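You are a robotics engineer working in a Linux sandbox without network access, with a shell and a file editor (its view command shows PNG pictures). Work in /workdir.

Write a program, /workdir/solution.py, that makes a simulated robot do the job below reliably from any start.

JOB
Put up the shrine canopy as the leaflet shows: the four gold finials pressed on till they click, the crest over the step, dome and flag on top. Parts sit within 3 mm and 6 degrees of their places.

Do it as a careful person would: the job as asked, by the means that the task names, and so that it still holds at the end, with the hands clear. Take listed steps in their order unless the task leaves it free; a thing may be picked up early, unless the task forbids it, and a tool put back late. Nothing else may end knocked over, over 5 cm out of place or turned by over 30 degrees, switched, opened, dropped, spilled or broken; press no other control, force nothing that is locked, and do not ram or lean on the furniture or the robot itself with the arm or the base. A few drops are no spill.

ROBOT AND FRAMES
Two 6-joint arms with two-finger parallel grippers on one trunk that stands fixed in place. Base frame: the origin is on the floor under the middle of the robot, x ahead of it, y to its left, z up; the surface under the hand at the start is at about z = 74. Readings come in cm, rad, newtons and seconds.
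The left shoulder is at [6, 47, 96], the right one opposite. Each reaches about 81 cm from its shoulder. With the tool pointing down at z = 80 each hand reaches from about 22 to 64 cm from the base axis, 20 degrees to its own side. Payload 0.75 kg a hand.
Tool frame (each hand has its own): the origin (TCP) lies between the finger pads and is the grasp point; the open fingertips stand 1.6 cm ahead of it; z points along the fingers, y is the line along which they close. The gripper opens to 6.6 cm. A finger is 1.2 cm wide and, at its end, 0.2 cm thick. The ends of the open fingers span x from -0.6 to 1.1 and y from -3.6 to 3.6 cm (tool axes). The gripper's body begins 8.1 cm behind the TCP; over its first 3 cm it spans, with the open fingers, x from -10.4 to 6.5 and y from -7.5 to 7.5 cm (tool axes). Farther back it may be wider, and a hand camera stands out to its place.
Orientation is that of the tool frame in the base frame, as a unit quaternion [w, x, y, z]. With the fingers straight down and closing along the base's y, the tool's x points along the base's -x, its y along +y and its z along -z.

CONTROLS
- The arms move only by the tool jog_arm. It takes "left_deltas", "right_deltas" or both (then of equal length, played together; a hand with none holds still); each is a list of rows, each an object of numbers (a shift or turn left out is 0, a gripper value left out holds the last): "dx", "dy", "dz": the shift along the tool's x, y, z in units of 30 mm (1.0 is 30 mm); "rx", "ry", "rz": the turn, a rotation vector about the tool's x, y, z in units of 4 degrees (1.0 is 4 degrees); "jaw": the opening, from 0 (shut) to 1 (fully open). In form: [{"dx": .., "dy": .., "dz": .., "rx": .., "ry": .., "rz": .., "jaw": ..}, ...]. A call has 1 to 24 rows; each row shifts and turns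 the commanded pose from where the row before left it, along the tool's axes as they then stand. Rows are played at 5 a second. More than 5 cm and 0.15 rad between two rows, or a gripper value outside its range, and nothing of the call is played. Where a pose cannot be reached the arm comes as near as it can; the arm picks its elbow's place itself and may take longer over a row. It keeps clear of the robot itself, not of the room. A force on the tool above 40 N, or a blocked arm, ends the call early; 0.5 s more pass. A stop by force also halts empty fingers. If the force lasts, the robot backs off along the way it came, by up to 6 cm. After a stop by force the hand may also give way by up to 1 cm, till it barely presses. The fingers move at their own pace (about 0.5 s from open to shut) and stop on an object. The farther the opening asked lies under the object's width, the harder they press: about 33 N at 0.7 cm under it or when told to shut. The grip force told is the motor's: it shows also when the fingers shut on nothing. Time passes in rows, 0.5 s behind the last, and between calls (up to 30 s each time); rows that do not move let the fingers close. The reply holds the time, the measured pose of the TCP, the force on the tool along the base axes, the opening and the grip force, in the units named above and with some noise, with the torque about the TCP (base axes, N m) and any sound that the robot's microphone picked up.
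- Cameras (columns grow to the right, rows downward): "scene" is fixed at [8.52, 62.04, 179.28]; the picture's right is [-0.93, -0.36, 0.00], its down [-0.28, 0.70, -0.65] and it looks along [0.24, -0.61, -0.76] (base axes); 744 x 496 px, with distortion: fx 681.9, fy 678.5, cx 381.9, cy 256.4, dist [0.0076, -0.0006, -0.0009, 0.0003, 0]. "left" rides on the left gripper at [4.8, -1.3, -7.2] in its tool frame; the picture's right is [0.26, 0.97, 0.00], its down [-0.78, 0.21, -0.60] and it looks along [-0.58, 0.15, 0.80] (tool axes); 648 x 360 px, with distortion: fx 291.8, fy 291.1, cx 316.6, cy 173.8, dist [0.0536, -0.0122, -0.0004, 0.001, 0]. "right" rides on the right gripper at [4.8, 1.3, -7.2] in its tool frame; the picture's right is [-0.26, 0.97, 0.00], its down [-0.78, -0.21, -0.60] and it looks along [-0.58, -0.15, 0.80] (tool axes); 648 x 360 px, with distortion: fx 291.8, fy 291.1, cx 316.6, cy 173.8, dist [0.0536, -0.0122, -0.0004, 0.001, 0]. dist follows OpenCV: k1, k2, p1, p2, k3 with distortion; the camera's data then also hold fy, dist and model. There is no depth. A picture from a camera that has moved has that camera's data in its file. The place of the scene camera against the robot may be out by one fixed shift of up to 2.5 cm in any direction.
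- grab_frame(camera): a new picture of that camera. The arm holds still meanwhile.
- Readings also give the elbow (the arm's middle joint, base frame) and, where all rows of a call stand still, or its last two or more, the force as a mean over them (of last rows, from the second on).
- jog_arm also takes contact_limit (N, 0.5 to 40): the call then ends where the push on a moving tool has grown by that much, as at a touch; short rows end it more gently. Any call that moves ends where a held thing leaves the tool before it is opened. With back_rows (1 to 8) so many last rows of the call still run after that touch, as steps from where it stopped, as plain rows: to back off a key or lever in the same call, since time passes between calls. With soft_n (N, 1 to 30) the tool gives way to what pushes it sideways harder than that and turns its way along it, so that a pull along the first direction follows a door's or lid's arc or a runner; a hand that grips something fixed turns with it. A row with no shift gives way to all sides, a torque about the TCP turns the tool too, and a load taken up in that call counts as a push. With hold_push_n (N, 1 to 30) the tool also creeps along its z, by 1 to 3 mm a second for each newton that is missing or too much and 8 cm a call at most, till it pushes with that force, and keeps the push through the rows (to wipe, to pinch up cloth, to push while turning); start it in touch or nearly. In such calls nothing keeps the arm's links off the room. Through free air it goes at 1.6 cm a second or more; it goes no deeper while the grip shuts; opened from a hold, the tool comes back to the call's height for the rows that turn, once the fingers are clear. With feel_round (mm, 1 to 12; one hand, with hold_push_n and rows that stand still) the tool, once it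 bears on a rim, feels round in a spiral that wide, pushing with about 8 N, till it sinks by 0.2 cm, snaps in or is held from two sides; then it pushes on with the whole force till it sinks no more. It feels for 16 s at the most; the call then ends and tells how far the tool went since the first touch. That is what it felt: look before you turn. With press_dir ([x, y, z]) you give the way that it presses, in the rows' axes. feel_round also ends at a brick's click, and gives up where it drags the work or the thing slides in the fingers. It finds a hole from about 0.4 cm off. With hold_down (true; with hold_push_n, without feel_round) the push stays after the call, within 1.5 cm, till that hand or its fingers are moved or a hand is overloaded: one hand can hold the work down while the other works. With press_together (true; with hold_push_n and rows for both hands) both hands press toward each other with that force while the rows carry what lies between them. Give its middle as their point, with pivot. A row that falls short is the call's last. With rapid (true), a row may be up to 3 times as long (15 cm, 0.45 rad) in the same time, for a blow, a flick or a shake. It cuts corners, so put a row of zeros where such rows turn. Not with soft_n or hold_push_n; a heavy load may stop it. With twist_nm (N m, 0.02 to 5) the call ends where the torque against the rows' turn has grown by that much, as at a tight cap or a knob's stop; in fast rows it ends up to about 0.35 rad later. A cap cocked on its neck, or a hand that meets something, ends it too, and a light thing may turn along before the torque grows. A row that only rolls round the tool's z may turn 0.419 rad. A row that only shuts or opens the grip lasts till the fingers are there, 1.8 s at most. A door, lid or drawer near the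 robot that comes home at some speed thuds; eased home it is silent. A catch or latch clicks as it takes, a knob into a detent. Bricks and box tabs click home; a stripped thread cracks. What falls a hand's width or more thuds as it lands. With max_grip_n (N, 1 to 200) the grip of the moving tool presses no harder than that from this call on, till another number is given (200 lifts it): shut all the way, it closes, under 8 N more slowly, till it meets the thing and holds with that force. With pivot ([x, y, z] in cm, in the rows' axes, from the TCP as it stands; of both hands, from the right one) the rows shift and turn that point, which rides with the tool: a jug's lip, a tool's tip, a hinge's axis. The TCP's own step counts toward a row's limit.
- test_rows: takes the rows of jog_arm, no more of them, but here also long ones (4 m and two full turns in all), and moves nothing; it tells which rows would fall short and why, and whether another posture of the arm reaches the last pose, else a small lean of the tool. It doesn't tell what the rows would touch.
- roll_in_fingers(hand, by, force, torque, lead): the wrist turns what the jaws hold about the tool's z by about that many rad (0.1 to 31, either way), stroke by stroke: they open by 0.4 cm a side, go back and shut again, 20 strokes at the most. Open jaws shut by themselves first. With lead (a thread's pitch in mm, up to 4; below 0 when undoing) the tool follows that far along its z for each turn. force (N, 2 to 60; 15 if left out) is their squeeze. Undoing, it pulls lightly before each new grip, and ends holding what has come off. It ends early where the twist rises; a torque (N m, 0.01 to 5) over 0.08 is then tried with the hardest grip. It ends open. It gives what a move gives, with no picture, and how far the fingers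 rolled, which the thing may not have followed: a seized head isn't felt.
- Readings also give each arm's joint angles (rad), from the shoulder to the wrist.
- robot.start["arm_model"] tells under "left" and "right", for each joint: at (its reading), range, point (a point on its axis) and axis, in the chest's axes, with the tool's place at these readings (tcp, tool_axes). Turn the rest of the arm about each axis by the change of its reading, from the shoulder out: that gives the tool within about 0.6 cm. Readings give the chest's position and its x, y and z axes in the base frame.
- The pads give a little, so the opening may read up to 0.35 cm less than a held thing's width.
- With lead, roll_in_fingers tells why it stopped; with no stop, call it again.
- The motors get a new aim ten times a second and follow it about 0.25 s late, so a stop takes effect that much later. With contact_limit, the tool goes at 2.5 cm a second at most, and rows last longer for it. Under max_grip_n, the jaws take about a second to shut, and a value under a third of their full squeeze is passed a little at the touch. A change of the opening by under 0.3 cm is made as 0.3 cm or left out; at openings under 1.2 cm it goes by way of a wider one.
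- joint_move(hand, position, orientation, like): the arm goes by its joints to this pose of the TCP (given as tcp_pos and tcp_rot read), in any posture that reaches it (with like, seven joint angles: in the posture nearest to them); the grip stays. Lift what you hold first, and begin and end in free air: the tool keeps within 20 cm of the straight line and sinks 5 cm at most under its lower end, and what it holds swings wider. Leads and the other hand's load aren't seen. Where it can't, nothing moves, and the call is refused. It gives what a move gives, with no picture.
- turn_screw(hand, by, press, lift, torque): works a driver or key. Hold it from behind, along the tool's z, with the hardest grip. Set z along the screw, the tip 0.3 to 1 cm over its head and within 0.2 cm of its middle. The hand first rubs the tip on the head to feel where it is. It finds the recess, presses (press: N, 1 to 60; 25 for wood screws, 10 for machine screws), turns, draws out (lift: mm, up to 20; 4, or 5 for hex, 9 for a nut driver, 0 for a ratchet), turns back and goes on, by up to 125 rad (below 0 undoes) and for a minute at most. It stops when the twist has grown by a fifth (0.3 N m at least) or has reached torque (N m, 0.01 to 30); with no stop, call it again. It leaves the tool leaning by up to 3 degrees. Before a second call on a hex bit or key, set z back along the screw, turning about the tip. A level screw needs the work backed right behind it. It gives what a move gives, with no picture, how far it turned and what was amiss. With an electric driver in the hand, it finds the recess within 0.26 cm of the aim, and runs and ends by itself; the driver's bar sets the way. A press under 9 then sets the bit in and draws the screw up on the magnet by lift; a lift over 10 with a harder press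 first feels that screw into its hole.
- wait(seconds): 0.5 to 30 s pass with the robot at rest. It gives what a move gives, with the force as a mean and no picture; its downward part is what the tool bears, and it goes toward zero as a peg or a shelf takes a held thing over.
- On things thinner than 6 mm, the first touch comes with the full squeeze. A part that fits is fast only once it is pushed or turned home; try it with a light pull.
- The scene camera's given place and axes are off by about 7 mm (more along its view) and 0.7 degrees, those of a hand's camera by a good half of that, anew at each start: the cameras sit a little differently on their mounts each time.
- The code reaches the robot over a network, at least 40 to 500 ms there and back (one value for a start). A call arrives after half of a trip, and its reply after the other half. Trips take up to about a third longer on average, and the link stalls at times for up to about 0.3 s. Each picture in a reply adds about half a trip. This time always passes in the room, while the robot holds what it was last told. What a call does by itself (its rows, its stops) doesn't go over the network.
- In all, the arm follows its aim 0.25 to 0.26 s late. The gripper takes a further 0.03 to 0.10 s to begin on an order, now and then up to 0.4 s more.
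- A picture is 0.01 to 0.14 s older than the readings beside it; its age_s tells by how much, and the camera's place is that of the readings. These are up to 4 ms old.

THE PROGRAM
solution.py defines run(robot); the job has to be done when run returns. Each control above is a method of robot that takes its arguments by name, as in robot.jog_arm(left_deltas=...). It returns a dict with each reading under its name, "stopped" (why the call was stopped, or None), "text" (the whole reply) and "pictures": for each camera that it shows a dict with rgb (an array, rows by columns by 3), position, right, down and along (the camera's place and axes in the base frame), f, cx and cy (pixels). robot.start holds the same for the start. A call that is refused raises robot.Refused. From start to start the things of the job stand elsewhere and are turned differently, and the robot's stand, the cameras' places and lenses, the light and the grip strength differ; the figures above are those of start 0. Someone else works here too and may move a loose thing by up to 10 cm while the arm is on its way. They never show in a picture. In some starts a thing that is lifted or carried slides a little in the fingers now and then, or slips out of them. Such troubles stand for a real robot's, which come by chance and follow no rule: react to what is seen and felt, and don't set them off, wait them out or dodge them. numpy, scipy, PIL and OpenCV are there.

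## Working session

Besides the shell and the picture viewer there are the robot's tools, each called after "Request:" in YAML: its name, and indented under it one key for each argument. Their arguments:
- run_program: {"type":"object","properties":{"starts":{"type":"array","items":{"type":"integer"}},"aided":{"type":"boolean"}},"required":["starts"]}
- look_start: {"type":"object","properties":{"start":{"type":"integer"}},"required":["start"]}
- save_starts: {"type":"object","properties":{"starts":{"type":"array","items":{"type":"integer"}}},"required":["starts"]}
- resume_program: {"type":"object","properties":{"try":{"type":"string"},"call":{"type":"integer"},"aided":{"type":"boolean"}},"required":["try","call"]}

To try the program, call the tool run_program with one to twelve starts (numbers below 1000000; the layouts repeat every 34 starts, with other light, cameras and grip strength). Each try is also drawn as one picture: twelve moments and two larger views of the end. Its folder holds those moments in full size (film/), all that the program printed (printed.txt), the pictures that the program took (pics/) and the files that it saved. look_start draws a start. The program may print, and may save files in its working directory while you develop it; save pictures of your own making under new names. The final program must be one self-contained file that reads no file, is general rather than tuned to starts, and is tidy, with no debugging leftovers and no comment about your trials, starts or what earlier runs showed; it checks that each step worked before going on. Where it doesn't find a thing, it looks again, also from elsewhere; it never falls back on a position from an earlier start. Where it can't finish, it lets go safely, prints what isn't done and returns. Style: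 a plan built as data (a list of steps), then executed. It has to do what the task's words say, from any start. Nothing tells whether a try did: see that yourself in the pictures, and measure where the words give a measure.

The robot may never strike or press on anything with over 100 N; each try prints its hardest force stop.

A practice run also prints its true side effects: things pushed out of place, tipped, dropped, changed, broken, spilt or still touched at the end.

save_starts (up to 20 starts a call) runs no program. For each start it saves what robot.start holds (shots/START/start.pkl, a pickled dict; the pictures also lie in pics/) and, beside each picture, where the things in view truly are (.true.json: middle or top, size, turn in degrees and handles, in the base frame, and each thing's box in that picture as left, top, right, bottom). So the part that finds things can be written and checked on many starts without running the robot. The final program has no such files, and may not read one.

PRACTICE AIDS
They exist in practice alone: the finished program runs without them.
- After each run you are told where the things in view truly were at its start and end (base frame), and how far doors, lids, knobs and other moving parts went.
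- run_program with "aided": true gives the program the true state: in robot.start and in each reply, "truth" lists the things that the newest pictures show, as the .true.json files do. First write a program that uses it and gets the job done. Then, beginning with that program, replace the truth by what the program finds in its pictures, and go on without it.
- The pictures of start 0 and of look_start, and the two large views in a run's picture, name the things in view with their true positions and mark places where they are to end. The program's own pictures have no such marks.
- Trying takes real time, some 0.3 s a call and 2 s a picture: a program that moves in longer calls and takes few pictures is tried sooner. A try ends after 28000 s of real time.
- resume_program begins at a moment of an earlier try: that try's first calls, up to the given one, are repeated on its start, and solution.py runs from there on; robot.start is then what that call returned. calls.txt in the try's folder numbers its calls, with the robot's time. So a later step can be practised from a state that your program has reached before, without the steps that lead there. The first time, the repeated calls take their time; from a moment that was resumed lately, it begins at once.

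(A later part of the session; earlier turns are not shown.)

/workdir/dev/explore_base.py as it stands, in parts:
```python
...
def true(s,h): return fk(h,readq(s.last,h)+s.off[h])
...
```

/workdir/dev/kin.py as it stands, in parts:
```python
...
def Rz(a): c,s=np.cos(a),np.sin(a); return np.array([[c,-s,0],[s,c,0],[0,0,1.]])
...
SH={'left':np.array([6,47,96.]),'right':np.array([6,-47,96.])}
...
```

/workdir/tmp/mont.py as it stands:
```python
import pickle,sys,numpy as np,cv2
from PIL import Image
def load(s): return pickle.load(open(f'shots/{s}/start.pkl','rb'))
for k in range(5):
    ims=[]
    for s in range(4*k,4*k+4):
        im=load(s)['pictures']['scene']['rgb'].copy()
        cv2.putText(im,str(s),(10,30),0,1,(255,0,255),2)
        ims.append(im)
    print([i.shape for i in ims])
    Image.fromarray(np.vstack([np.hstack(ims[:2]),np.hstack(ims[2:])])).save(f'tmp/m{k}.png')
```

```bash
cd /workdir && cat dev/vis0.py && cat tmp/c2.py && cat dev/mont.py dev/crop.py dev/plot.py
```

```text
import sys; sys.path.insert(0,'/workdir/dev')
from kin import *
import cv2,pickle
from scipy.optimize import least_squares
from scipy.ndimage import map_coordinates
np.set_printoptions(precision=3,suppress=True,linewidth=200)
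def T(R=np.eye(3),p=(0,0,0)):
    M=np.eye(4); M[:3,:3]=R; M[:3,3]=p; return M
def ex(v): return T(Rot.from_rotvec(v[3:6]).as_matrix(),v[:3])
def lg(M): return np.r_[M[:3,3],Rot.from_matrix(M[:3,:3]).as_rotvec()]
def ap(M,P): return np.asarray(P)@M[:3,:3].T+M[:3,3]
inv=np.linalg.inv
class View:
    def __init__(s,pic):
        s.rgb=pic['rgb']; s.f=np.array([pic['f'],pic['fy']]); s.c=np.array([pic['cx'],pic['cy']]); s.d=pic['dist']
        R=np.array([pic['right'],pic['down'],pic['along']]).T; u,_,v=np.linalg.svd(R)
        s.T0=T(u@v,pic['position']); s.T=s.T0.copy(); s.im=s.rgb.astype(np.float32)
    def pc(s,P):
        x=P[:,:2]/np.maximum(P[:,2:],1e-3); r=np.minimum((x*x).sum(1,keepdims=True),3); k1,k2,p1,p2,_=s.d
        a,b=x[:,:1],x[:,1:]
        x=x*(1+k1*r+k2*r*r)+np.hstack([2*p1*a*b+p2*(r+2*a*a),p1*(r+2*b*b)+2*p2*a*b])
        return x*s.f+s.c
    def pr(s,P,M=None): return s.pc(ap(inv(s.T if M is None else M),np.atleast_2d(P)))
    def ray(s,uv):
        K=np.array([[s.f[0],0,s.c[0]],[0,s.f[1],s.c[1]],[0,0,1]])
        x=cv2.undistortPoints(np.array(uv,float).reshape(-1,1,2),K,s.d)[:,0]
        return np.c_[x,np.ones(len(x))]
    def onplane(s,uv,p0,n):
        d=s.ray(uv)@s.T[:3,:3].T; o=s.T[:3,3]
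        return o+d*(((np.array(p0)-o)@n)/(d@n))[:,None]
    def sample(s,uv):
        sh=uv.shape[:-1]; uv=uv.reshape(-1,2)
        return np.stack([map_coordinates(s.im[...,c],[uv[:,1],uv[:,0]],order=1,mode='nearest') for c in range(3)],-1).reshape(*sh,3)
    def rectify(s,M,xr,yr,res):
        xs=np.arange(xr[0],xr[1],res); ys=np.arange(yr[1],yr[0],-res); X,Y=np.meshgrid(xs,ys)
        uv=s.pr(ap(M,np.c_[X.ravel(),Y.ravel(),0*X.ravel()])).reshape(*X.shape,2).astype(np.float32)
        return cv2.remap(s.rgb,uv[...,0],uv[...,1],cv2.INTER_CUBIC)
def views(path):
    log=pickle.load(open(path,'rb')); out=[]; last=log[0][2]
    for i,(n,k,rep,*c) in enumerate(log):
        if 'left_tcp_pos' in rep: last=rep
        if n=='grab_frame':
            v=View(rep['pictures'][k['camera']]); v.h=k['camera']; v.rep=last; v.i=i; v.truth=rep.get('truth'); v.cmd=c[0] if c else None; out.append(v)
    return out
def seg(a,b,n,inw):
    a,b=np.array(a,float),np.array(b,float); t=(np.arange(n)+.5)/n
    return np.hstack([a+np.outer(t,b-a),np.tile((b-a)/np.linalg.norm(b-a),(n,1)),np.tile(inw,(n,1))])
def circ(c,r,n,sg):
    a=np.arange(n)*2*np.pi/n; d=np.c_[np.cos(a),np.sin(a),0*a]
    return np.hstack([np.array(c)+r*d,np.c_[-d[:,1],d[:,0],0*a],sg*d])
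def rect(c,w,h,nw,nh,sg,m=0.15):
    x,y,z=c; out=[]
    for s in(-1,1):
        out.append(seg((x-w/2+m,y+s*h/2,z),(x+w/2-m,y+s*h/2,z),nw,(0,s*sg,0)))
        out.append(seg((x+s*w/2,y-h/2+m,z),(x+s*w/2,y+h/2-m,z),nh,(s*sg,0,0)))
    return np.vstack(out)
def redness(c):
    r,g,b=c[...,0],c[...,1],c[...,2]
    return np.clip((r-np.maximum(g,b))/(r+20)/0.15-0.6,0,1)*np.clip((r-110)/40,0,1)*np.clip(2-(g-b)/(r-b+5)/0.2,0,1)
def measure(v,M,E,rng,member=None):
    P=ap(inv(v.T)@M,E[:,:3]); R=(inv(v.T)@M)[:3,:3]
    u=v.pc(P); t=v.pc(P+0.01*E[:,3:6]@R.T)-u; w=v.pc(P+0.01*E[:,6:9]@R.T)-u
    t/=np.linalg.norm(t,axis=1,keepdims=True)+1e-12; n=np.c_[t[:,1],-t[:,0]]; n*=-np.sign((n*w).sum(1))[:,None]
    s=np.arange(-rng-3,rng+3.01,.5)
    pr=sum(v.sample(u[:,None]+s[None,:,None]*n[:,None]+k*t[:,None]) for k in(-1,0,1))/3
    g=np.linalg.norm(pr[:,8:-4]-pr[:,4:-8],axis=2); ss=s[6:-6]
    sc=g.copy()
    if member: sc=sc*member(pr[:,2:-10])
    k=(sc*np.exp(-.5*(ss/(1.5*rng))**2)).argmax(1); i=np.arange(len(u))
    a,b=pr[i,k+6-4],pr[i,k+6+4]; d=b-a
    win=pr[i[:,None],k[:,None]+6+np.arange(-4,5)]
    fr=((win-a[:,None])*d[:,None]).sum(2)/((d*d).sum(1)[:,None]+1e-6)
    off=ss[k]+2-0.5*(fr[:,1:-1].sum(1)+.5)
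    H,W=v.rgb.shape[:2]
    ok=(sc[i,k]>15)&(u[:,0]>4)&(u[:,0]<W-5)&(u[:,1]>4)&(u[:,1]<H-5)&(P[:,2]>1)&(np.abs(off-ss[k])<1.2)
    ok&=~((b.max(1)<100)&(b[:,0]<1.5*b[:,1]))
    return u+off[:,None]*n,n,ok
def fit(v,M,E,ranges=(16,10,6,3,2),member=redness):
    for rng in ranges:
        q,n,ok=measure(v,M,E,rng,member); P=ap(M,E[ok,:3]); T0=v.T
        r=least_squares(lambda x:np.r_[((v.pr(P,T0@ex(x))-q[ok])*n[ok]).sum(1),x*[.1,.1,.1,3,3,3]],np.zeros(6),loss='cauchy',f_scale=rng/5)
        v.T=T0@ex(r.x)
    return ok.sum(),np.median(np.abs(r.fun))
def plinthE():
    return np.vstack([rect((0,0,0),19,16,38,32,-1)]+[circ((a*7.4,b*5.9,0),.625,20,1) for a in(-1,1) for b in(-1,1)]+[rect((0,5.9,0),10.08,.67,20,2,1)]+[rect((a*7.4,0,0),.67,6.48,2,16,1) for a in(-1,1)])
def coarse(v,M,span=7,yaws=np.arange(-12,13,2)):
    res=.25; S=13+span
    im=v.rectify(M,(-S,S),(-S,S),res).astype(np.float32)
    red=redness(im); dark=(im.max(2)<95)&(im[...,0]<1.5*im[...,1]+5)
    m=((2*red-1)*~dark).astype(np.float32)
    xs=np.arange(-13,13,res); X,Y=np.meshgrid(xs,-xs); best=None
    for a in np.radians(yaws):
        x,y=np.cos(a)*X+np.sin(a)*Y,-np.sin(a)*X+np.cos(a)*Y
        t=np.where((abs(x)<9.5)&(abs(y)<8),1.,np.where((abs(x)<11)&(abs(y)<9.5),-1.,0)); t[np.hypot(x,y)<3]=0
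        t[np.hypot(abs(x)-7.4,abs(y)-5.9)<.7]=-1; t[(abs(x)<5)&(abs(y-5.9)<.4)]=-1; t[(abs(abs(x)-7.4)<.4)&(abs(y)<3.2)]=-1
        c=cv2.matchTemplate(m,t.astype(np.float32),cv2.TM_CCORR); _,mx,_,l=cv2.minMaxLoc(c)
        if best is None or mx>best[0]: best=(mx,a,l[0]*res-span,span-l[1]*res)
    M2=M@T(Rz(best[1]),(best[2],best[3],0)); v.T=M@inv(M2)@v.T
import sys; sys.path.insert(0,'/workdir/dev')
from vis0 import *
data=pickle.load(open('tmp/c1.pkl','rb'))
def grav(h,q):
    p,R,e,w,J=fk(h,q,True); s=SG[h]
    pts=[(SH[h]+e)/2,e+(w-e)*.45,w+R[:,2]*9-R[:,0]*1]; ms=[.8,.9,.9]; frm=[2,3,6]
    tau=np.zeros(6); org=[SH[h],SH[h],e,w,w,w]
    for c,m,k in zip(pts,ms,frm):
        for j in range(k): tau[j]+=J[3:,j]@np.cross((c-org[j])/100,[0,0,-9.81*m])
    return tau
def run(D,h,PL,opts,verbose=False):
    C0=np.mean([lg(inv(d['tp'])@d['T0']) for d in D],0); C0=ex(C0)
    Q=[ik(h,d['tp'][:3,3],d['tp'][:3,:3]) for d in D]; G=[grav(h,q) for q in Q]
    def f(x,full=False):
        off,cam,base,comp,bl,sc,bg=x[:6],x[6:12],x[12:18],x[18:24],x[24:30],x[30:36],x[36:42]
        r=[]
        for d,q,g in zip(D,Q,G):
            qq=q+off+comp*g+bl*np.tanh((d['qc']-q)/.002)+sc*(q-np.mean(Q,0))+bg*np.tanh(g/.05)
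            p,R=fk(h,qq); M=T(p=SH[h])@ex(base)@T(p=-SH[h])@T(R,p)@C0@ex(cam)
            e=lg(inv(d['T'])@M); r.append(np.r_[e[:3]*10,np.degrees(e[3:])*4])
        pr=np.r_[off/.05,cam[:3]/.4,cam[3:]/.01,base[:2]/.1,base[2]/opts.get('bz',1e-3),base[3:5]/opts.get('br',1e-5),base[5]/.01,comp/opts.get('comp',1e-7),bl/opts.get('bl',1e-7),sc/opts.get('sc',1e-7),bg/opts.get('bg',1e-7)]
        return np.array(r) if full else np.r_[np.ravel(r),pr*.5]
    s=least_squares(f,np.zeros(42),loss='soft_l1',x_scale='jac'); r=f(s.x,True)
    print(h,list(opts),'rms mm %.2f deg %.3f'%(np.sqrt((r[:,:3]**2).sum(1).mean()),np.sqrt((r[:,3:]**2).sum(1).mean())/4),end=' ')
    x=s.x; print('off',np.degrees(x[:6]).round(1),'cam',x[6:9].round(2),np.degrees(x[9:12]).round(2),*[f'{k} {(x[i:i+6]*1000).round(1)}' for k,i in(('comp',18),('bl',24),('sc',30),('bg',36)) if k in opts],x[12:18] if 'br' in opts else '')
    if verbose: print(r)
for s,(PL,D) in data.items():
    for h in('left','right'):
        Dh=[d for d in D if d['h']==h]
        for o in [{},{'comp':.01},{'comp':.01,'bl':.01,'bg':.01},{'comp':.01,'bz':1,'br':.02},{'comp':.01,'sc':.01}][:5 if s==18 else 3]: run(Dh,h,PL,o)
#!/usr/bin/env python3
"""mont.py out scale cols files...  (hand pictures are turned upright)"""
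import sys,cv2,numpy as np,os
out,sc,cols=sys.argv[1],float(sys.argv[2]),int(sys.argv[3])
ims=[]
for f in sys.argv[4:]:
    im=cv2.imread(f)
    if im.shape[:2]==(360,648) and not os.environ.get('NOFLIP'): im=im[::-1,::-1]
    im=cv2.resize(im,None,fx=sc,fy=sc,interpolation=cv2.INTER_CUBIC if sc>1 else cv2.INTER_AREA)
    cv2.putText(im,os.path.basename(f)[:-4],(5,18),0,.6,(255,0,255),2); ims.append(im)
H=max(i.shape[0] for i in ims); W=max(i.shape[1] for i in ims)
ims=[np.pad(i,((0,H-i.shape[0]),(0,W-i.shape[1]),(0,0))) for i in ims]
while len(ims)%cols: ims.append(np.zeros_like(ims[0]))
cv2.imwrite(out,np.vstack([np.hstack(ims[i:i+cols]) for i in range(0,len(ims),cols)]))
#!/usr/bin/env python3
"""crop.py out cols size  file:cx:cy:half ... (coords in upright picture)"""
import sys,cv2,numpy as np,os
out,cols,size=sys.argv[1],int(sys.argv[2]),int(sys.argv[3]); ims=[]
for a in sys.argv[4:]:
    f,cx,cy,r=a.split(':'); cx,cy,r=int(cx),int(cy),int(r); im=cv2.imread(f)
    if im.shape[:2]==(360,648): im=im[::-1,::-1]
    im=np.pad(im,((200,200),(200,200),(0,0)))[cy-r+200:cy+r+200,cx-r+200:cx+r+200]
    im=cv2.resize(im,(size,size),interpolation=cv2.INTER_CUBIC); cv2.putText(im,os.path.basename(f)[:-4],(5,18),0,.6,(255,0,255),2); ims.append(im)
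while len(ims)%cols: ims.append(np.zeros_like(ims[0]))
cv2.imwrite(out,np.vstack([np.hstack(ims[i:i+cols]) for i in range(0,len(ims),cols)]))
import numpy as np,cv2
COL=[(255,0,0),(0,150,0),(0,0,255),(200,150,0),(200,0,200),(0,170,200),(0,0,0),(120,120,120)]
def plot(series,W=800,H=260,title='',x=None,dots=False,ylim=None):
    im=np.full((H,W,3),255,np.uint8); lo=min(np.min(s) for s in series); hi=max(np.max(s) for s in series)
    if ylim: lo,hi=ylim
    hi+=1e-9
    for t in np.linspace(lo,hi,5):
        y=int(H-12-(t-lo)/(hi-lo)*(H-30)); cv2.line(im,(45,y),(W,y),(225,225,225)); cv2.putText(im,'%.3g'%t,(0,y+4),0,.4,(0,0,0))
    for k,(s,c) in enumerate(zip(series,COL)):
        xs=np.arange(len(s)) if x is None else np.array(x); xs=(xs-xs.min())/(np.ptp(xs)+1e-9)
        P=np.c_[48+xs*(W-55),H-12-(np.array(s)-lo)/(hi-lo)*(H-30)].astype(np.int32)
        if dots:
            for p in P: cv2.circle(im,tuple(map(int,p)),2,c,-1)
        else: cv2.polylines(im,[P],False,c,1,cv2.LINE_AA)
    cv2.putText(im,title,(50,12),0,.45,(0,0,0)); return im
```

View /workdir/start0/pics/000_scene.png

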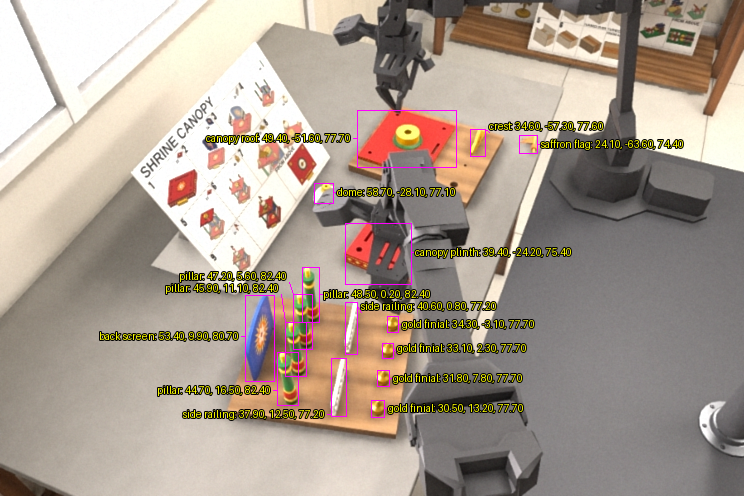

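```bash
cd /workdir && ls runs/005_start0/pics | grep png | tr '\n' ' '; echo; ls runs/008_start18/pics | grep png | tr '\n' ' '; echo; cat shots/0/pics/000_scene.true.json | head -c 3000; python3 dev/mont.py tmp/m1.png 0.75 3 $(ls runs/005_start0/pics/*_right.png | tail -n +2 | head -15)
```

```text
000_left.png 000_right.png 000_scene.png 005_right.png 008_right.png 012_right.png 015_right.png 019_right.png 023_right.png 026_right.png 030_right.png 034_right.png 037_right.png 042_right.png 046_right.png 050_right.png 053_right.png 057_right.png 060_right.png 064_right.png 067_right.png 071_right.png 074_left.png 078_left.png 081_left.png 085_left.png 088_left.png 093_left.png 097_left.png 100_left.png 
000_left.png 000_right.png 000_scene.png 006_left.png 007_right.png 011_left.png 012_right.png 015_left.png 016_right.png 020_left.png 021_right.png 024_left.png 025_right.png 038_left.png 040_left.png 047_left.png 053_right.png 056_right.png 085_left.png 087_left.png 092_left.png 098_right.png 101_right.png 105_left.png 110_right.png 142_left.png 145_left.png 151_left.png 156_right.png 159_right.png 191_left.png 193_left.png 200_left.png 205_right.png 208_right.png 214_right.png 246_right.png 248_right.png 253_right.png 258_left.png 261_left.png 291_right.png 293_right.png 300_right.png 304_left.png 307_left.png 
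{"time_s": 0.0, "things": [{"name": "canopy plinth", "centre": [39.4, -24.2, 75.4], "size": [19.0, 17.8, 2.8], "yaw": -95.0, "tilt": 0, "foot_top_z": [74.0, 76.8], "box": [345, 223, 411, 284]}, {"name": "pillar", "centre": [44.7, 16.5, 82.4], "size": [2.2, 2.2, 15.6], "yaw": -77.0, "tilt": 0, "foot_top_z": [74.6, 90.2], "box": [277, 352, 298, 405]}, {"name": "pillar", "centre": [45.9, 11.1, 82.4], "size": [2.2, 2.2, 15.6], "yaw": -77.0, "tilt": 0, "foot_top_z": [74.6, 90.2], "box": [285, 322, 306, 376]}, {"name": "pillar", "centre": [47.2, 5.6, 82.4], "size": [2.2, 2.2, 15.6], "yaw": -77.0, "tilt": 0, "foot_top_z": [74.6, 90.2], "box": [293, 294, 312, 349]}, {"name": "pillar", "centre": [48.5, 0.2, 82.4], "size": [2.2, 2.2, 15.6], "yaw": -77.0, "tilt": 0, "foot_top_z": [74.6, 90.2], "box": [302, 267, 319, 322]}, {"name": "back screen", "centre": [53.4, 9.9, 80.7], "size": [12.0, 0.6, 12.2], "yaw": -77.0, "tilt": 0, "foot_top_z": [74.6, 86.8], "box": [245, 295, 274, 381]}, {"name": "side railing", "centre": [37.9, 12.5, 77.2], "size": [8.8, 0.6, 5.2], "yaw": -77.0, "tilt": 0, "foot_top_z": [74.6, 79.8], "box": [331, 358, 346, 416]}, {"name": "side railing", "centre": [40.6, 0.8, 77.2], "size": [8.8, 0.6, 5.2], "yaw": -77.0, "tilt": 0, "foot_top_z": [74.6, 79.8], "box": [345, 302, 357, 354]}, {"name": "canopy roof", "centre": [49.4, -51.6, 77.7], "size": [19.0, 16.0, 3.4], "yaw": -94.0, "tilt": 0, "foot_top_z": [76.0, 79.4], "box": [357, 110, 456, 167]}, {"name": "dome", "centre": [58.7, -28.1, 77.1], "size": [5.5, 5.5, 6.2], "yaw": -80.0, "tilt": 0, "foot_top_z": [74.0, 80.2], "box": [314, 183, 333, 203]}, {"name": "saffron flag", "centre": [24.1, -63.6, 74.4], "size": [4.0, 1.3, 6.9], "yaw": 11.0, "tilt": 96, "foot_top_z": [73.2, 75.6], "box": [519, 135, 537, 153]}, {"name":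 "crest", "centre": [34.6, -57.3, 77.6], "size": [8.4, 0.6, 5.2], "yaw": -94.0, "tilt": 0, "foot_top_z": [75.0, 80.2], "box": [470, 129, 485, 156]}, {"name": "gold finial", "centre": [30.5, 13.2, 77.7], "size": [2.1, 2.1, 3.4], "yaw": -77.0, "tilt": 0, "foot_top_z": [76.0, 79.4], "box": [371, 400, 384, 417]}, {"name": "gold finial", "centre": [31.8, 7.8, 77.7], "size": [2.1, 2.1, 3.4], "yaw": -77.0, "tilt": 0, "foot_top_z": [76.0, 79.4], "box": [377, 370, 389, 386]}, {"name": "gold finial", "centre": [33.1, 2.3, 77.7], "size": [2.1, 2.1, 3.4], "yaw": -77.0, "tilt": 0, "foot_top_z": [76.0, 79.4], "box": [382, 343, 393, 358]}, {"name": "gold finial", "centre": [34.3, -3.1, 77.7], "size": [2.1, 2.1, 3.4], "yaw": -77.0, "tilt": 0, "foot_top_z": [76.0, 79.4], "box": [387, 316, 398, 332]}]}
```

View /workdir/tmp/m1.png

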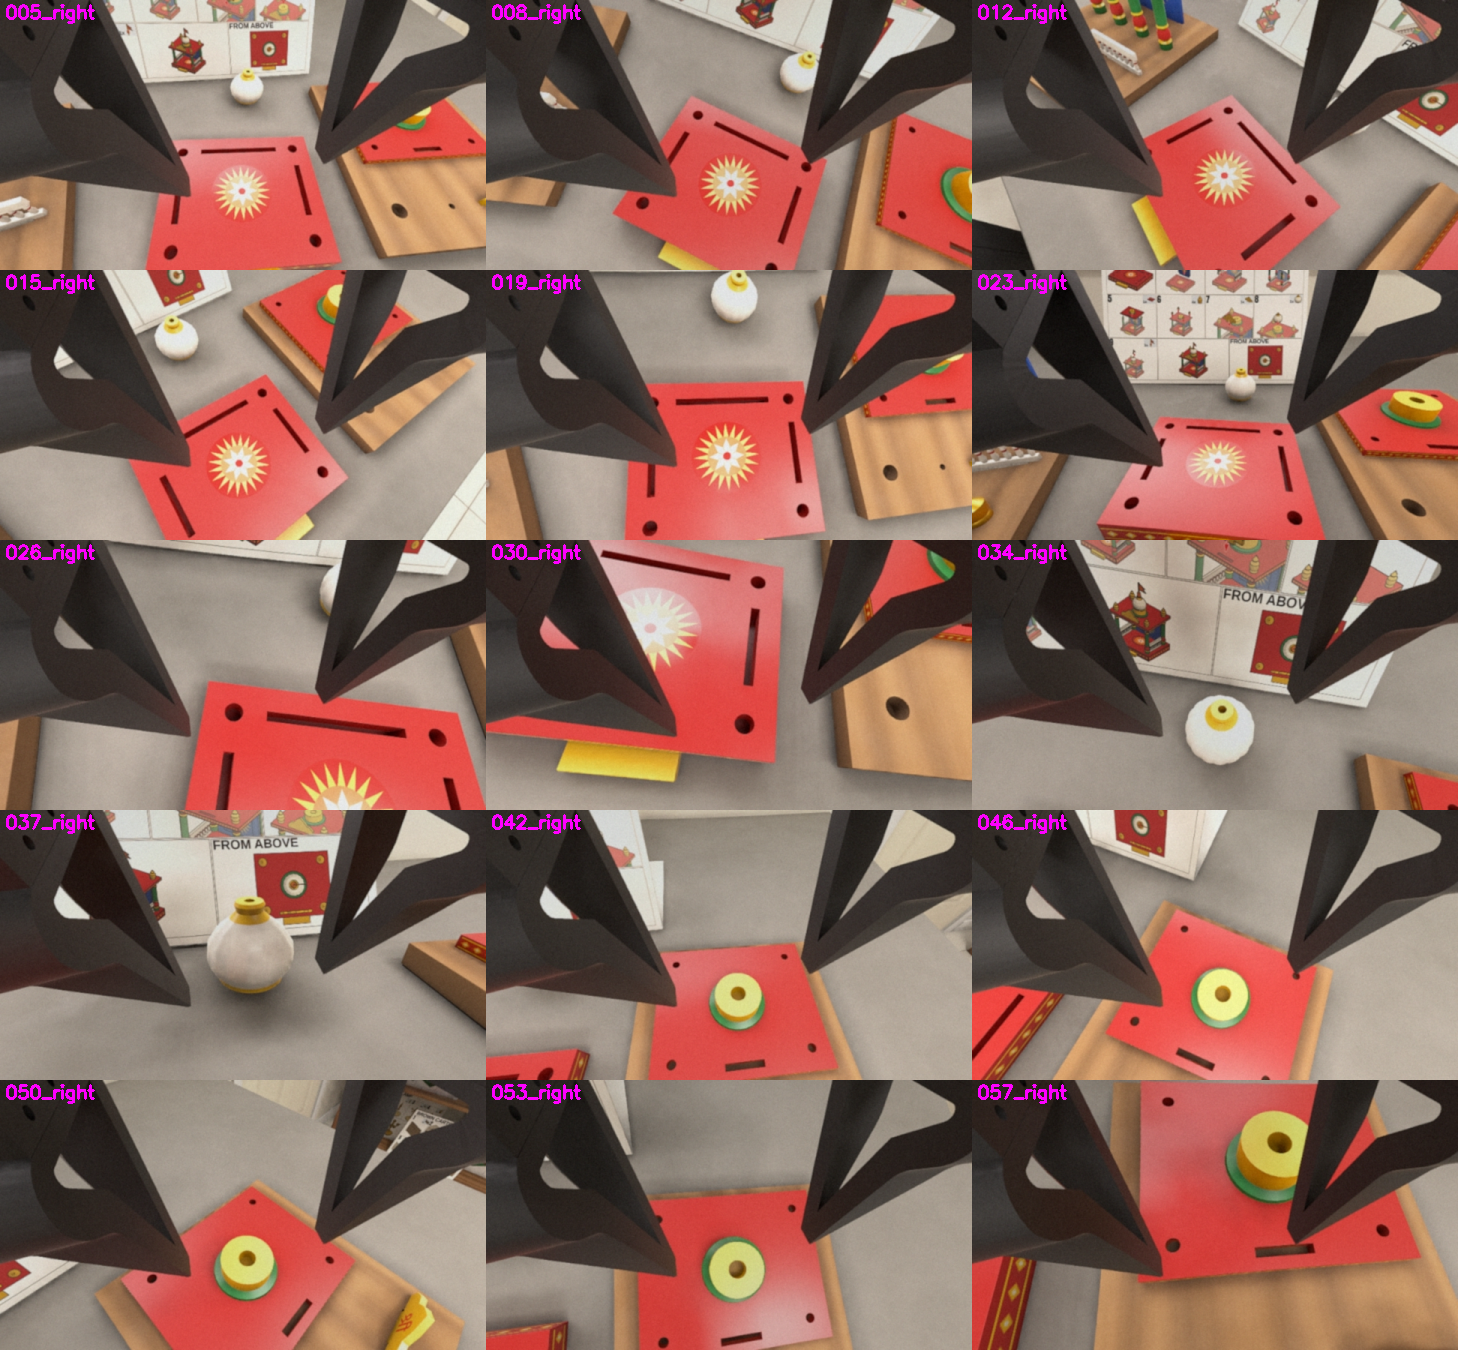

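```bash
cd /workdir && python3 dev/mont.py tmp/m1.png 0.8 3 $(ls runs/005_start0/pics/*_right.png | tail -n 4) $(ls runs/005_start0/pics/*_left.png | tail -n 8); python3 dev/mont.py tmp/m2.png 0.6 4 $(ls runs/008_start18/pics/*.png | tail -n +14)
```

```text
(no output)
```

View /workdir/tmp/m1.png

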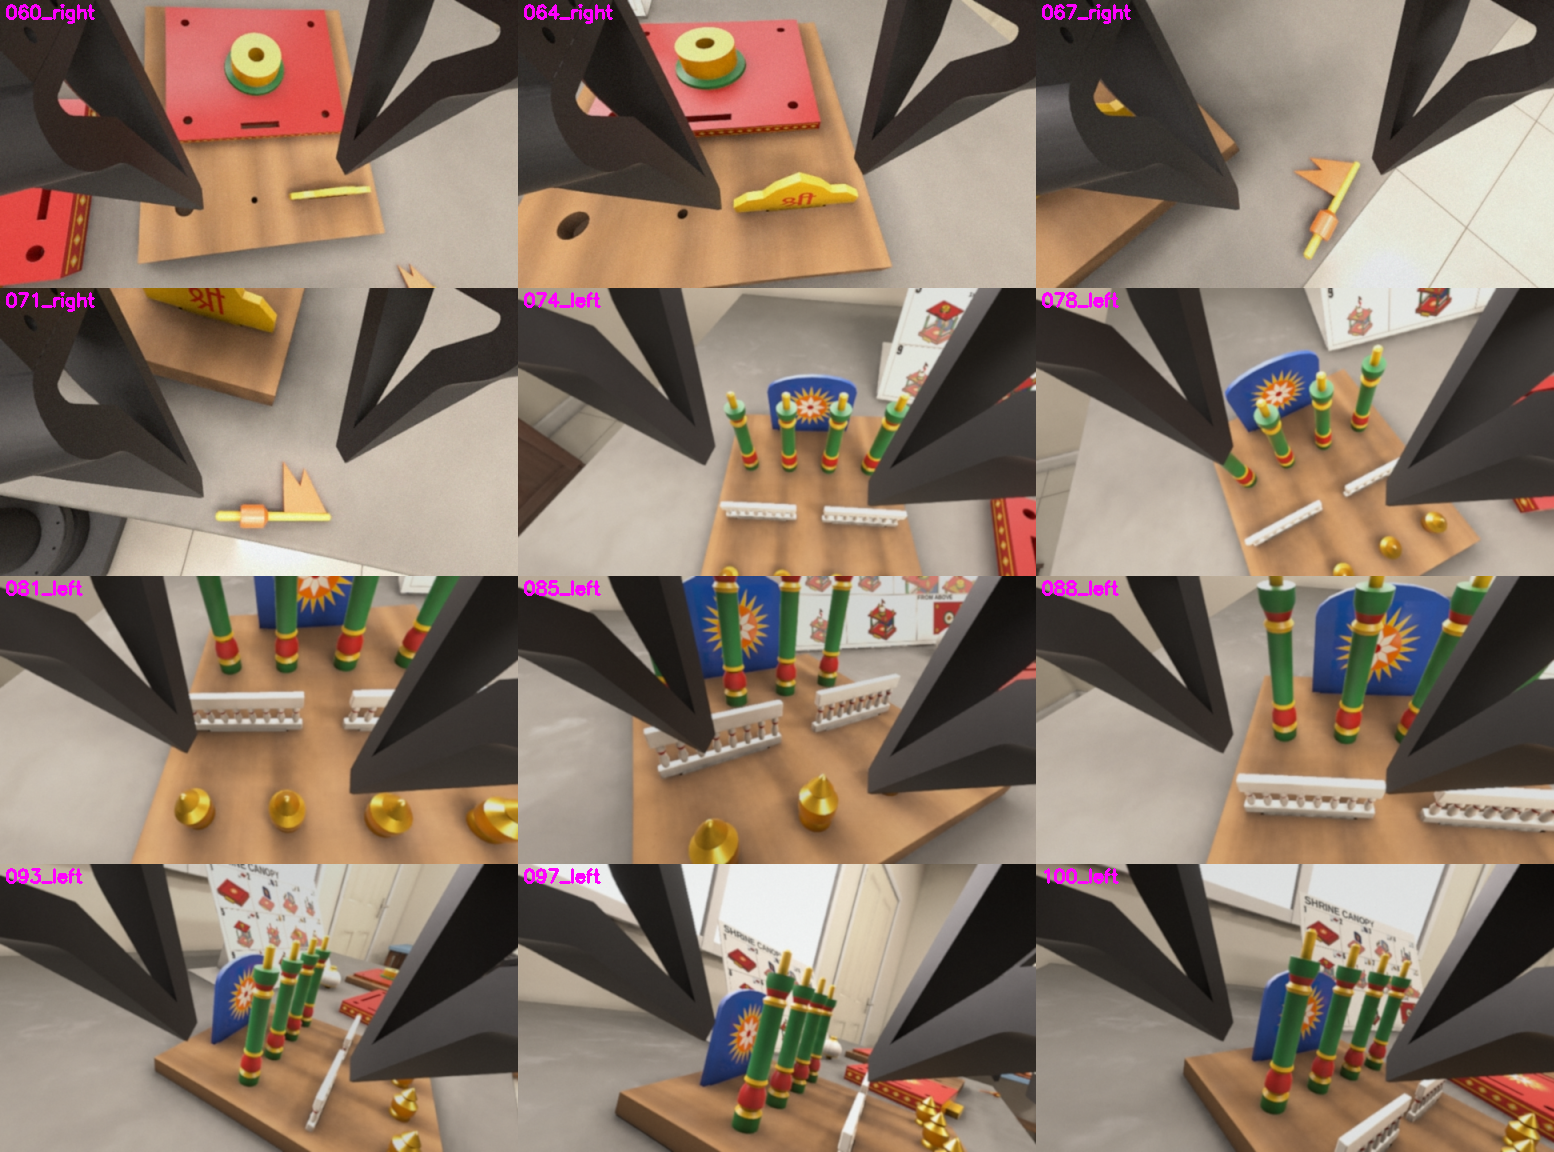

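View /workdir/tmp/m2.png

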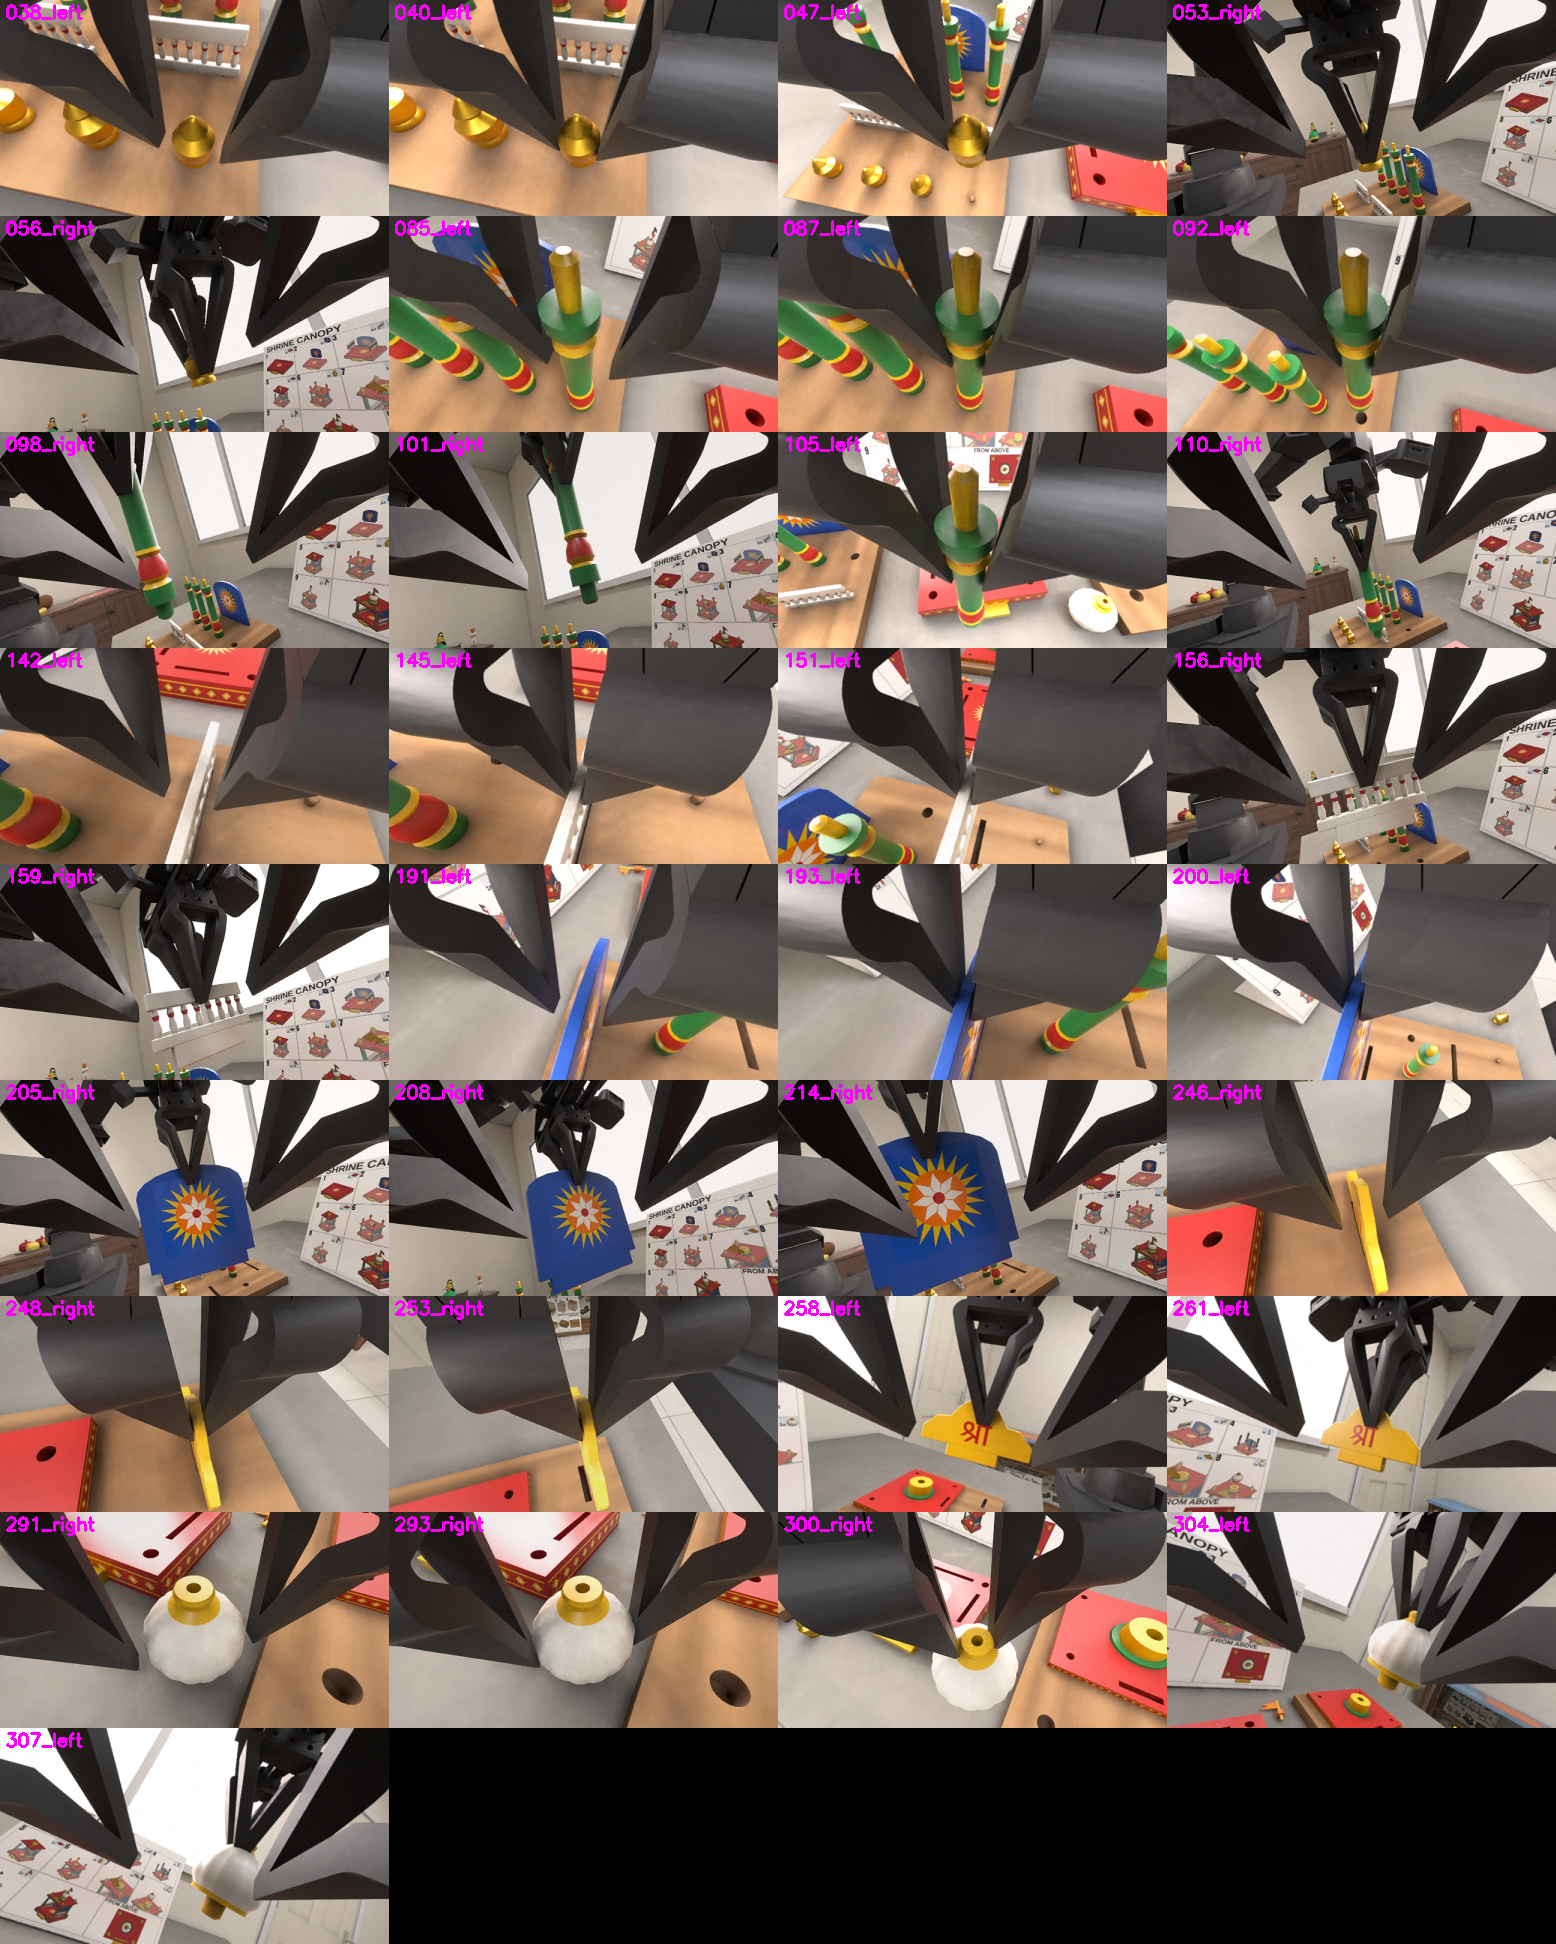

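```bash
cd /workdir && cat > dev/lay.py <<'E'
import json,glob,numpy as np
def layout(s):
    out={}
    for c in('scene','left','right'):
        for t in json.load(open(f'/workdir/shots/{s}/pics/000_{c}.true.json'))['things']:
            L=out.setdefault(t['name'],[])
            if not any(np.allclose(t['centre'],u['centre']) for u in L): L.append(t)
    return out
E
python3 - <<'E'
import sys; sys.path.insert(0,'dev')
from lay import *
from kin import *
names=set()
for s in range(34):
    L=layout(s); names|=set(L)
    d=lambda p,h:np.hypot(*(np.array(p)[:2]-SH[h][:2]))
    o=f'{s:2d} '
    if 'canopy plinth' in L:
        P=L['canopy plinth'][0]; R=Rz(np.radians(P['yaw'])); c=np.array(P['centre'])+R@[0,.9,0]
        H=[c+R@[a*7.4,b*5.9,0] for a in(-1,1) for b in(-1,1)]
        o+='pl(%4.1f,%5.1f,%4d) holes R %2d-%2d L %2d-%2d |'%(c[0],c[1],P['yaw'],min(d(p,'right') for p in H),max(d(p,'right') for p in H),min(d(p,'left') for p in H),max(d(p,'left') for p in H))
    for n,k in(('back screen','scr'),('pillar','pil'),('gold finial','fin'),('canopy roof','roof'),('dome','dome'),('saffron flag','flag')):
        if n in L:
            if k in('scr','roof','dome','flag'): o+=' %s(%d,%d)'%(k,*L[n][0]['centre'][:2])
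            else: o+=' '+k
            o+=' R%d L%d'%(max(d(t['centre'],'right') for t in L[n]),max(d(t['centre'],'left') for t in L[n]))
    print(o)
print(names)
E
python3 dev/mont.py tmp/m1.png 0.36 6 $(for i in $(seq 0 33); do echo shots/$i/pics/000_scene.png; done)
```

```text
 0 pl(40.3,-24.3, -95) holes R 31-50 L 69-88 | scr(53,9) R74 L60 pil R74 L63 fin R64 L57 roof(49,-51) R43 L107 dome(58,-28) R55 L91 flag(24,-63) R24 L112
 1 pl(56.6,-10.3, -65) holes R 55-69 L 67-85 | scr(63,22) R90 L62 pil R92 L59 fin R85 L48 roof(58,-38) R53 L100 dome(43,-32) R40 L87 flag(33,-31) R31 L82
 2 pl(51.4, -2.8, -93) holes R 53-72 L 58-76 | scr(63,25) R92 L61 pil R96 L58 fin R89 L45 roof(58,-33) R54 L95 dome(31,-24) R34 L76 flag(34,-11) R45 L64
 3 pl(57.2,-21.4, -80) holes R 49-65 L 76-94 | scr(63,9) R80 L68 pil R81 L68 fin R73 L59 roof(57,-49) R51 L108 dome(35,-44) R29 L96 flag(39,-12) R48 L68
 4 pl(56.6, -1.1,-102) holes R 58-77 L 60-78 | scr(62,29) R95 L59 pil R96 L58 fin R87 L48 roof(55,-33) R51 L94 dome(38,-7) R51 L63 flag(71,-16) R72 L90
 5 pl(47.0,-14.6, -76) holes R 44-60 L 65-82 | scr(54,15) R79 L58 pil R81 L58 fin R75 L49 roof(49,-43) R43 L100 dome(28,-15) R38 L66 flag(28,-49) R22 L98
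 6 pl(52.1,  2.8, -90) holes R 58-77 L 54-73 | scr(58,29) R92 L54 pil R96 L51 fin R91 L39 roof(53,-26) R51 L87 dome(41,-6) R53 L63 flag(32,12) R64 L43
 7 pl(55.4,-20.3, -91) holes R 47-65 L 74-92 | scr(63,4) R77 L71 pil R78 L72 fin R69 L62 roof(57,-53) R52 L112 dome(39,-24) R40 L78 flag(36,-61) R34 L113
 8 pl(56.9, -8.6, -88) holes R 54-72 L 65-84 | scr(62,17) R86 L63 pil R89 L61 fin R83 L49 roof(55,-37) R50 L98 dome(35,-7) R49 L62 flag(39,-19) R43 L74
 9 pl(49.8,-11.9, -99) holes R 46-65 L 64-82 | scr(59,20) R86 L59 pil R88 L58 fin R81 L48 roof(53,-39) R48 L98 dome(32,-17) R39 L69 flag(34,-4) R51 L58
10 pl(58.4,  1.3,-102) holes R 61-80 L 60-78 | scr(68,32) R100 L64 pil R103 L60 fin R95 L47 roof(62,-26) R59 L92 dome(43,-49) R37 L103 flag(42,0) R59 L59
11 pl(50.5, -5.5, -68) holes R 52-69 L 60-77 | scr(59,23) R88 L57 pil R93 L54 fin R89 L41 roof(53,-33) R49 L93 dome(32,-11) R44 L63 flag(28,-24) R31 L74
12 pl(58.4,-18.5,-103) holes R 50-68 L 74-93 | scr(67,7) R82 L73 pil R85 L70 fin R78 L58 roof(63,-47) R57 L110 dome(40,-25) R40 L80 flag(38,-52) R33 L104
13 pl(52.0,-11.3, -91) holes R 49-67 L 64-83 | scr(59,13) R80 L62 pil R84 L60 fin R79 L48 roof(53,-43) R47 L102 dome(39,-33) R36 L87 flag(33,-14) R43 L67
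14 pl(51.6,-20.5, -89) holes R 44-61 L 72-90 | scr(59,14) R81 L62 pil R81 L63 fin R72 L55 roof(53,-49) R47 L108 dome(33,-23) R35 L75 flag(27,-62) R26 L111
15 pl(55.7, -5.0, -87) holes R 55-74 L 62-81 | scr(63,23) R91 L61 pil R92 L60 fin R83 L50 roof(58,-37) R53 L99 dome(57,-19) R58 L84 flag(38,-18) R43 L72
16 pl(50.9, -3.1, -88) holes R 53-72 L 57-76 | scr(58,26) R90 L56 pil R93 L54 fin R87 L42 roof(49,-31) R46 L89 dome(32,-5) R48 L59 flag(31,-17) R39 L69
17 pl(46.1,-20.0,-102) holes R 38-57 L 68-87 | scr(54,5) R71 L63 pil R74 L63 fin R68 L54 roof(47,-51) R41 L106 dome(28,-17) R37 L67 flag(31,-71) R35 L121
18 pl(44.2,  2.9, -87) holes R 53-72 L 48-67 | scr(53,32) R92 L49 pil R96 L46 fin R90 L35 roof(50,-27) R48 L86 dome(33,-11) R44 L65 flag(56,-9) R62 L75
19 pl(45.3,-11.9, -98) holes R 43-62 L 61-80 | scr(54,15) R79 L57 pil R82 L56 fin R77 L46 roof(44,-45) R38 L99 dome(28,-23) R32 L74 flag(51,-28) R49 L88
20 pl(50.2,-10.2, -76) holes R 49-66 L 63-81 | scr(63,19) R88 L63 pil R90 L62 fin R83 L50 roof(58,-39) R53 L100 dome(34,-29) R33 L81 flag(65,-16) R66 L86
21 pl(47.1, -2.1, -96) holes R 51-70 L 54-73 | scr(58,26) R89 L56 pil R93 L50 fin R87 L42 roof(50,-34) R46 L92 dome(41,-18) R45 L73 flag(62,-11) R66 L81
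22 pl(52.2, -0.1, -84) holes R 56-75 L 56-75 | scr(59,32) R96 L55 pil R99 L52 fin R92 L40 roof(52,-26) R51 L87 dome(43,-50) R37 L104 flag(32,-26) R33 L78
23 pl(50.9,-31.2, -78) holes R 41-54 L 81-99 | scr(59,0) R71 L70 pil R72 L71 fin R63 L63 roof(51,-57) R46 L113 dome(33,-31) R31 L83 flag(30,-40) R25 L90
24 pl(51.8,-11.6, -61) holes R 51-65 L 66-82 | scr(58,15) R81 L60 pil R84 L59 fin R78 L49 roof(53,-43) R47 L102 dome(33,-16) R41 L68 flag(31,-52) R25 L102
25 pl(51.2,-19.3,-121) holes R 43-62 L 71-88 | scr(58,9) R77 L64 pil R79 L64 fin R72 L54 roof(52,-49) R46 L107 dome(32,-31) R31 L82
26 pl(48.9,-10.5,-104) holes R 46-65 L 62-81 | scr(58,17) R83 L60 pil R88 L57 fin R84 L44 roof(53,-36) R48 L96 dome(29,-28) R29 L79 flag(34,-43) R28 L95
27 pl(50.8,-25.6, -91) holes R 41-58 L 75-94 | scr(58,0) R70 L70 pil R73 L70 fin R66 L61 roof(51,-54) R46 L111 dome(35,-29) R34 L81 flag(32,-57) R29 L108
28 pl(47.0, -6.6, -84) holes R 48-66 L 58-76 | scr(54,20) R82 L55 pil R86 L53 fin R81 L43 roof(48,-40) R43 L97 dome(42,-21) R44 L77 flag(36,-13) R45 L68
29 pl(56.5, -3.8, -76) holes R 57-75 L 62-80 | scr(68,25) R95 L65 pil R97 L62 fin R90 L50 roof(64,-30) R60 L97 dome(39,-34) R35 L88 flag(54,-49) R48 L107
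30 pl(50.5,  1.9, -96) holes R 56-75 L 54-72 | scr(58,34) R97 L54 pil R98 L52 fin R90 L41 roof(52,-26) R50 L86 dome(42,-45) R36 L99 flag(29,-36) R25 L87
31 pl(48.4,-14.9, -87) holes R 44-62 L 65-84 | scr(58,19) R84 L59 pil R86 L59 fin R77 L50 roof(54,-42) R48 L101 dome(30,-22) R34 L73 flag(27,-42) R21 L91
32 pl(56.5,-11.8, -98) holes R 52-70 L 68-86 | scr(63,17) R86 L64 pil R87 L64 fin R78 L55 roof(53,-45) R47 L104 dome(37,-8) R49 L63 flag(56,-26) R54 L88
33 pl(52.0, -0.5, -84) holes R 56-74 L 56-75 | scr(58,25) R89 L57 pil R92 L54 fin R87 L42 roof(52,-31) R48 L90 dome(33,-11) R45 L64 flag(36,-53) R31 L105
{'canopy roof', 'saffron flag', 'side railing', 'pillar board', 'dome', 'back screen', 'gold finial', 'canopy plinth', 'crest', 'pillar'}
```

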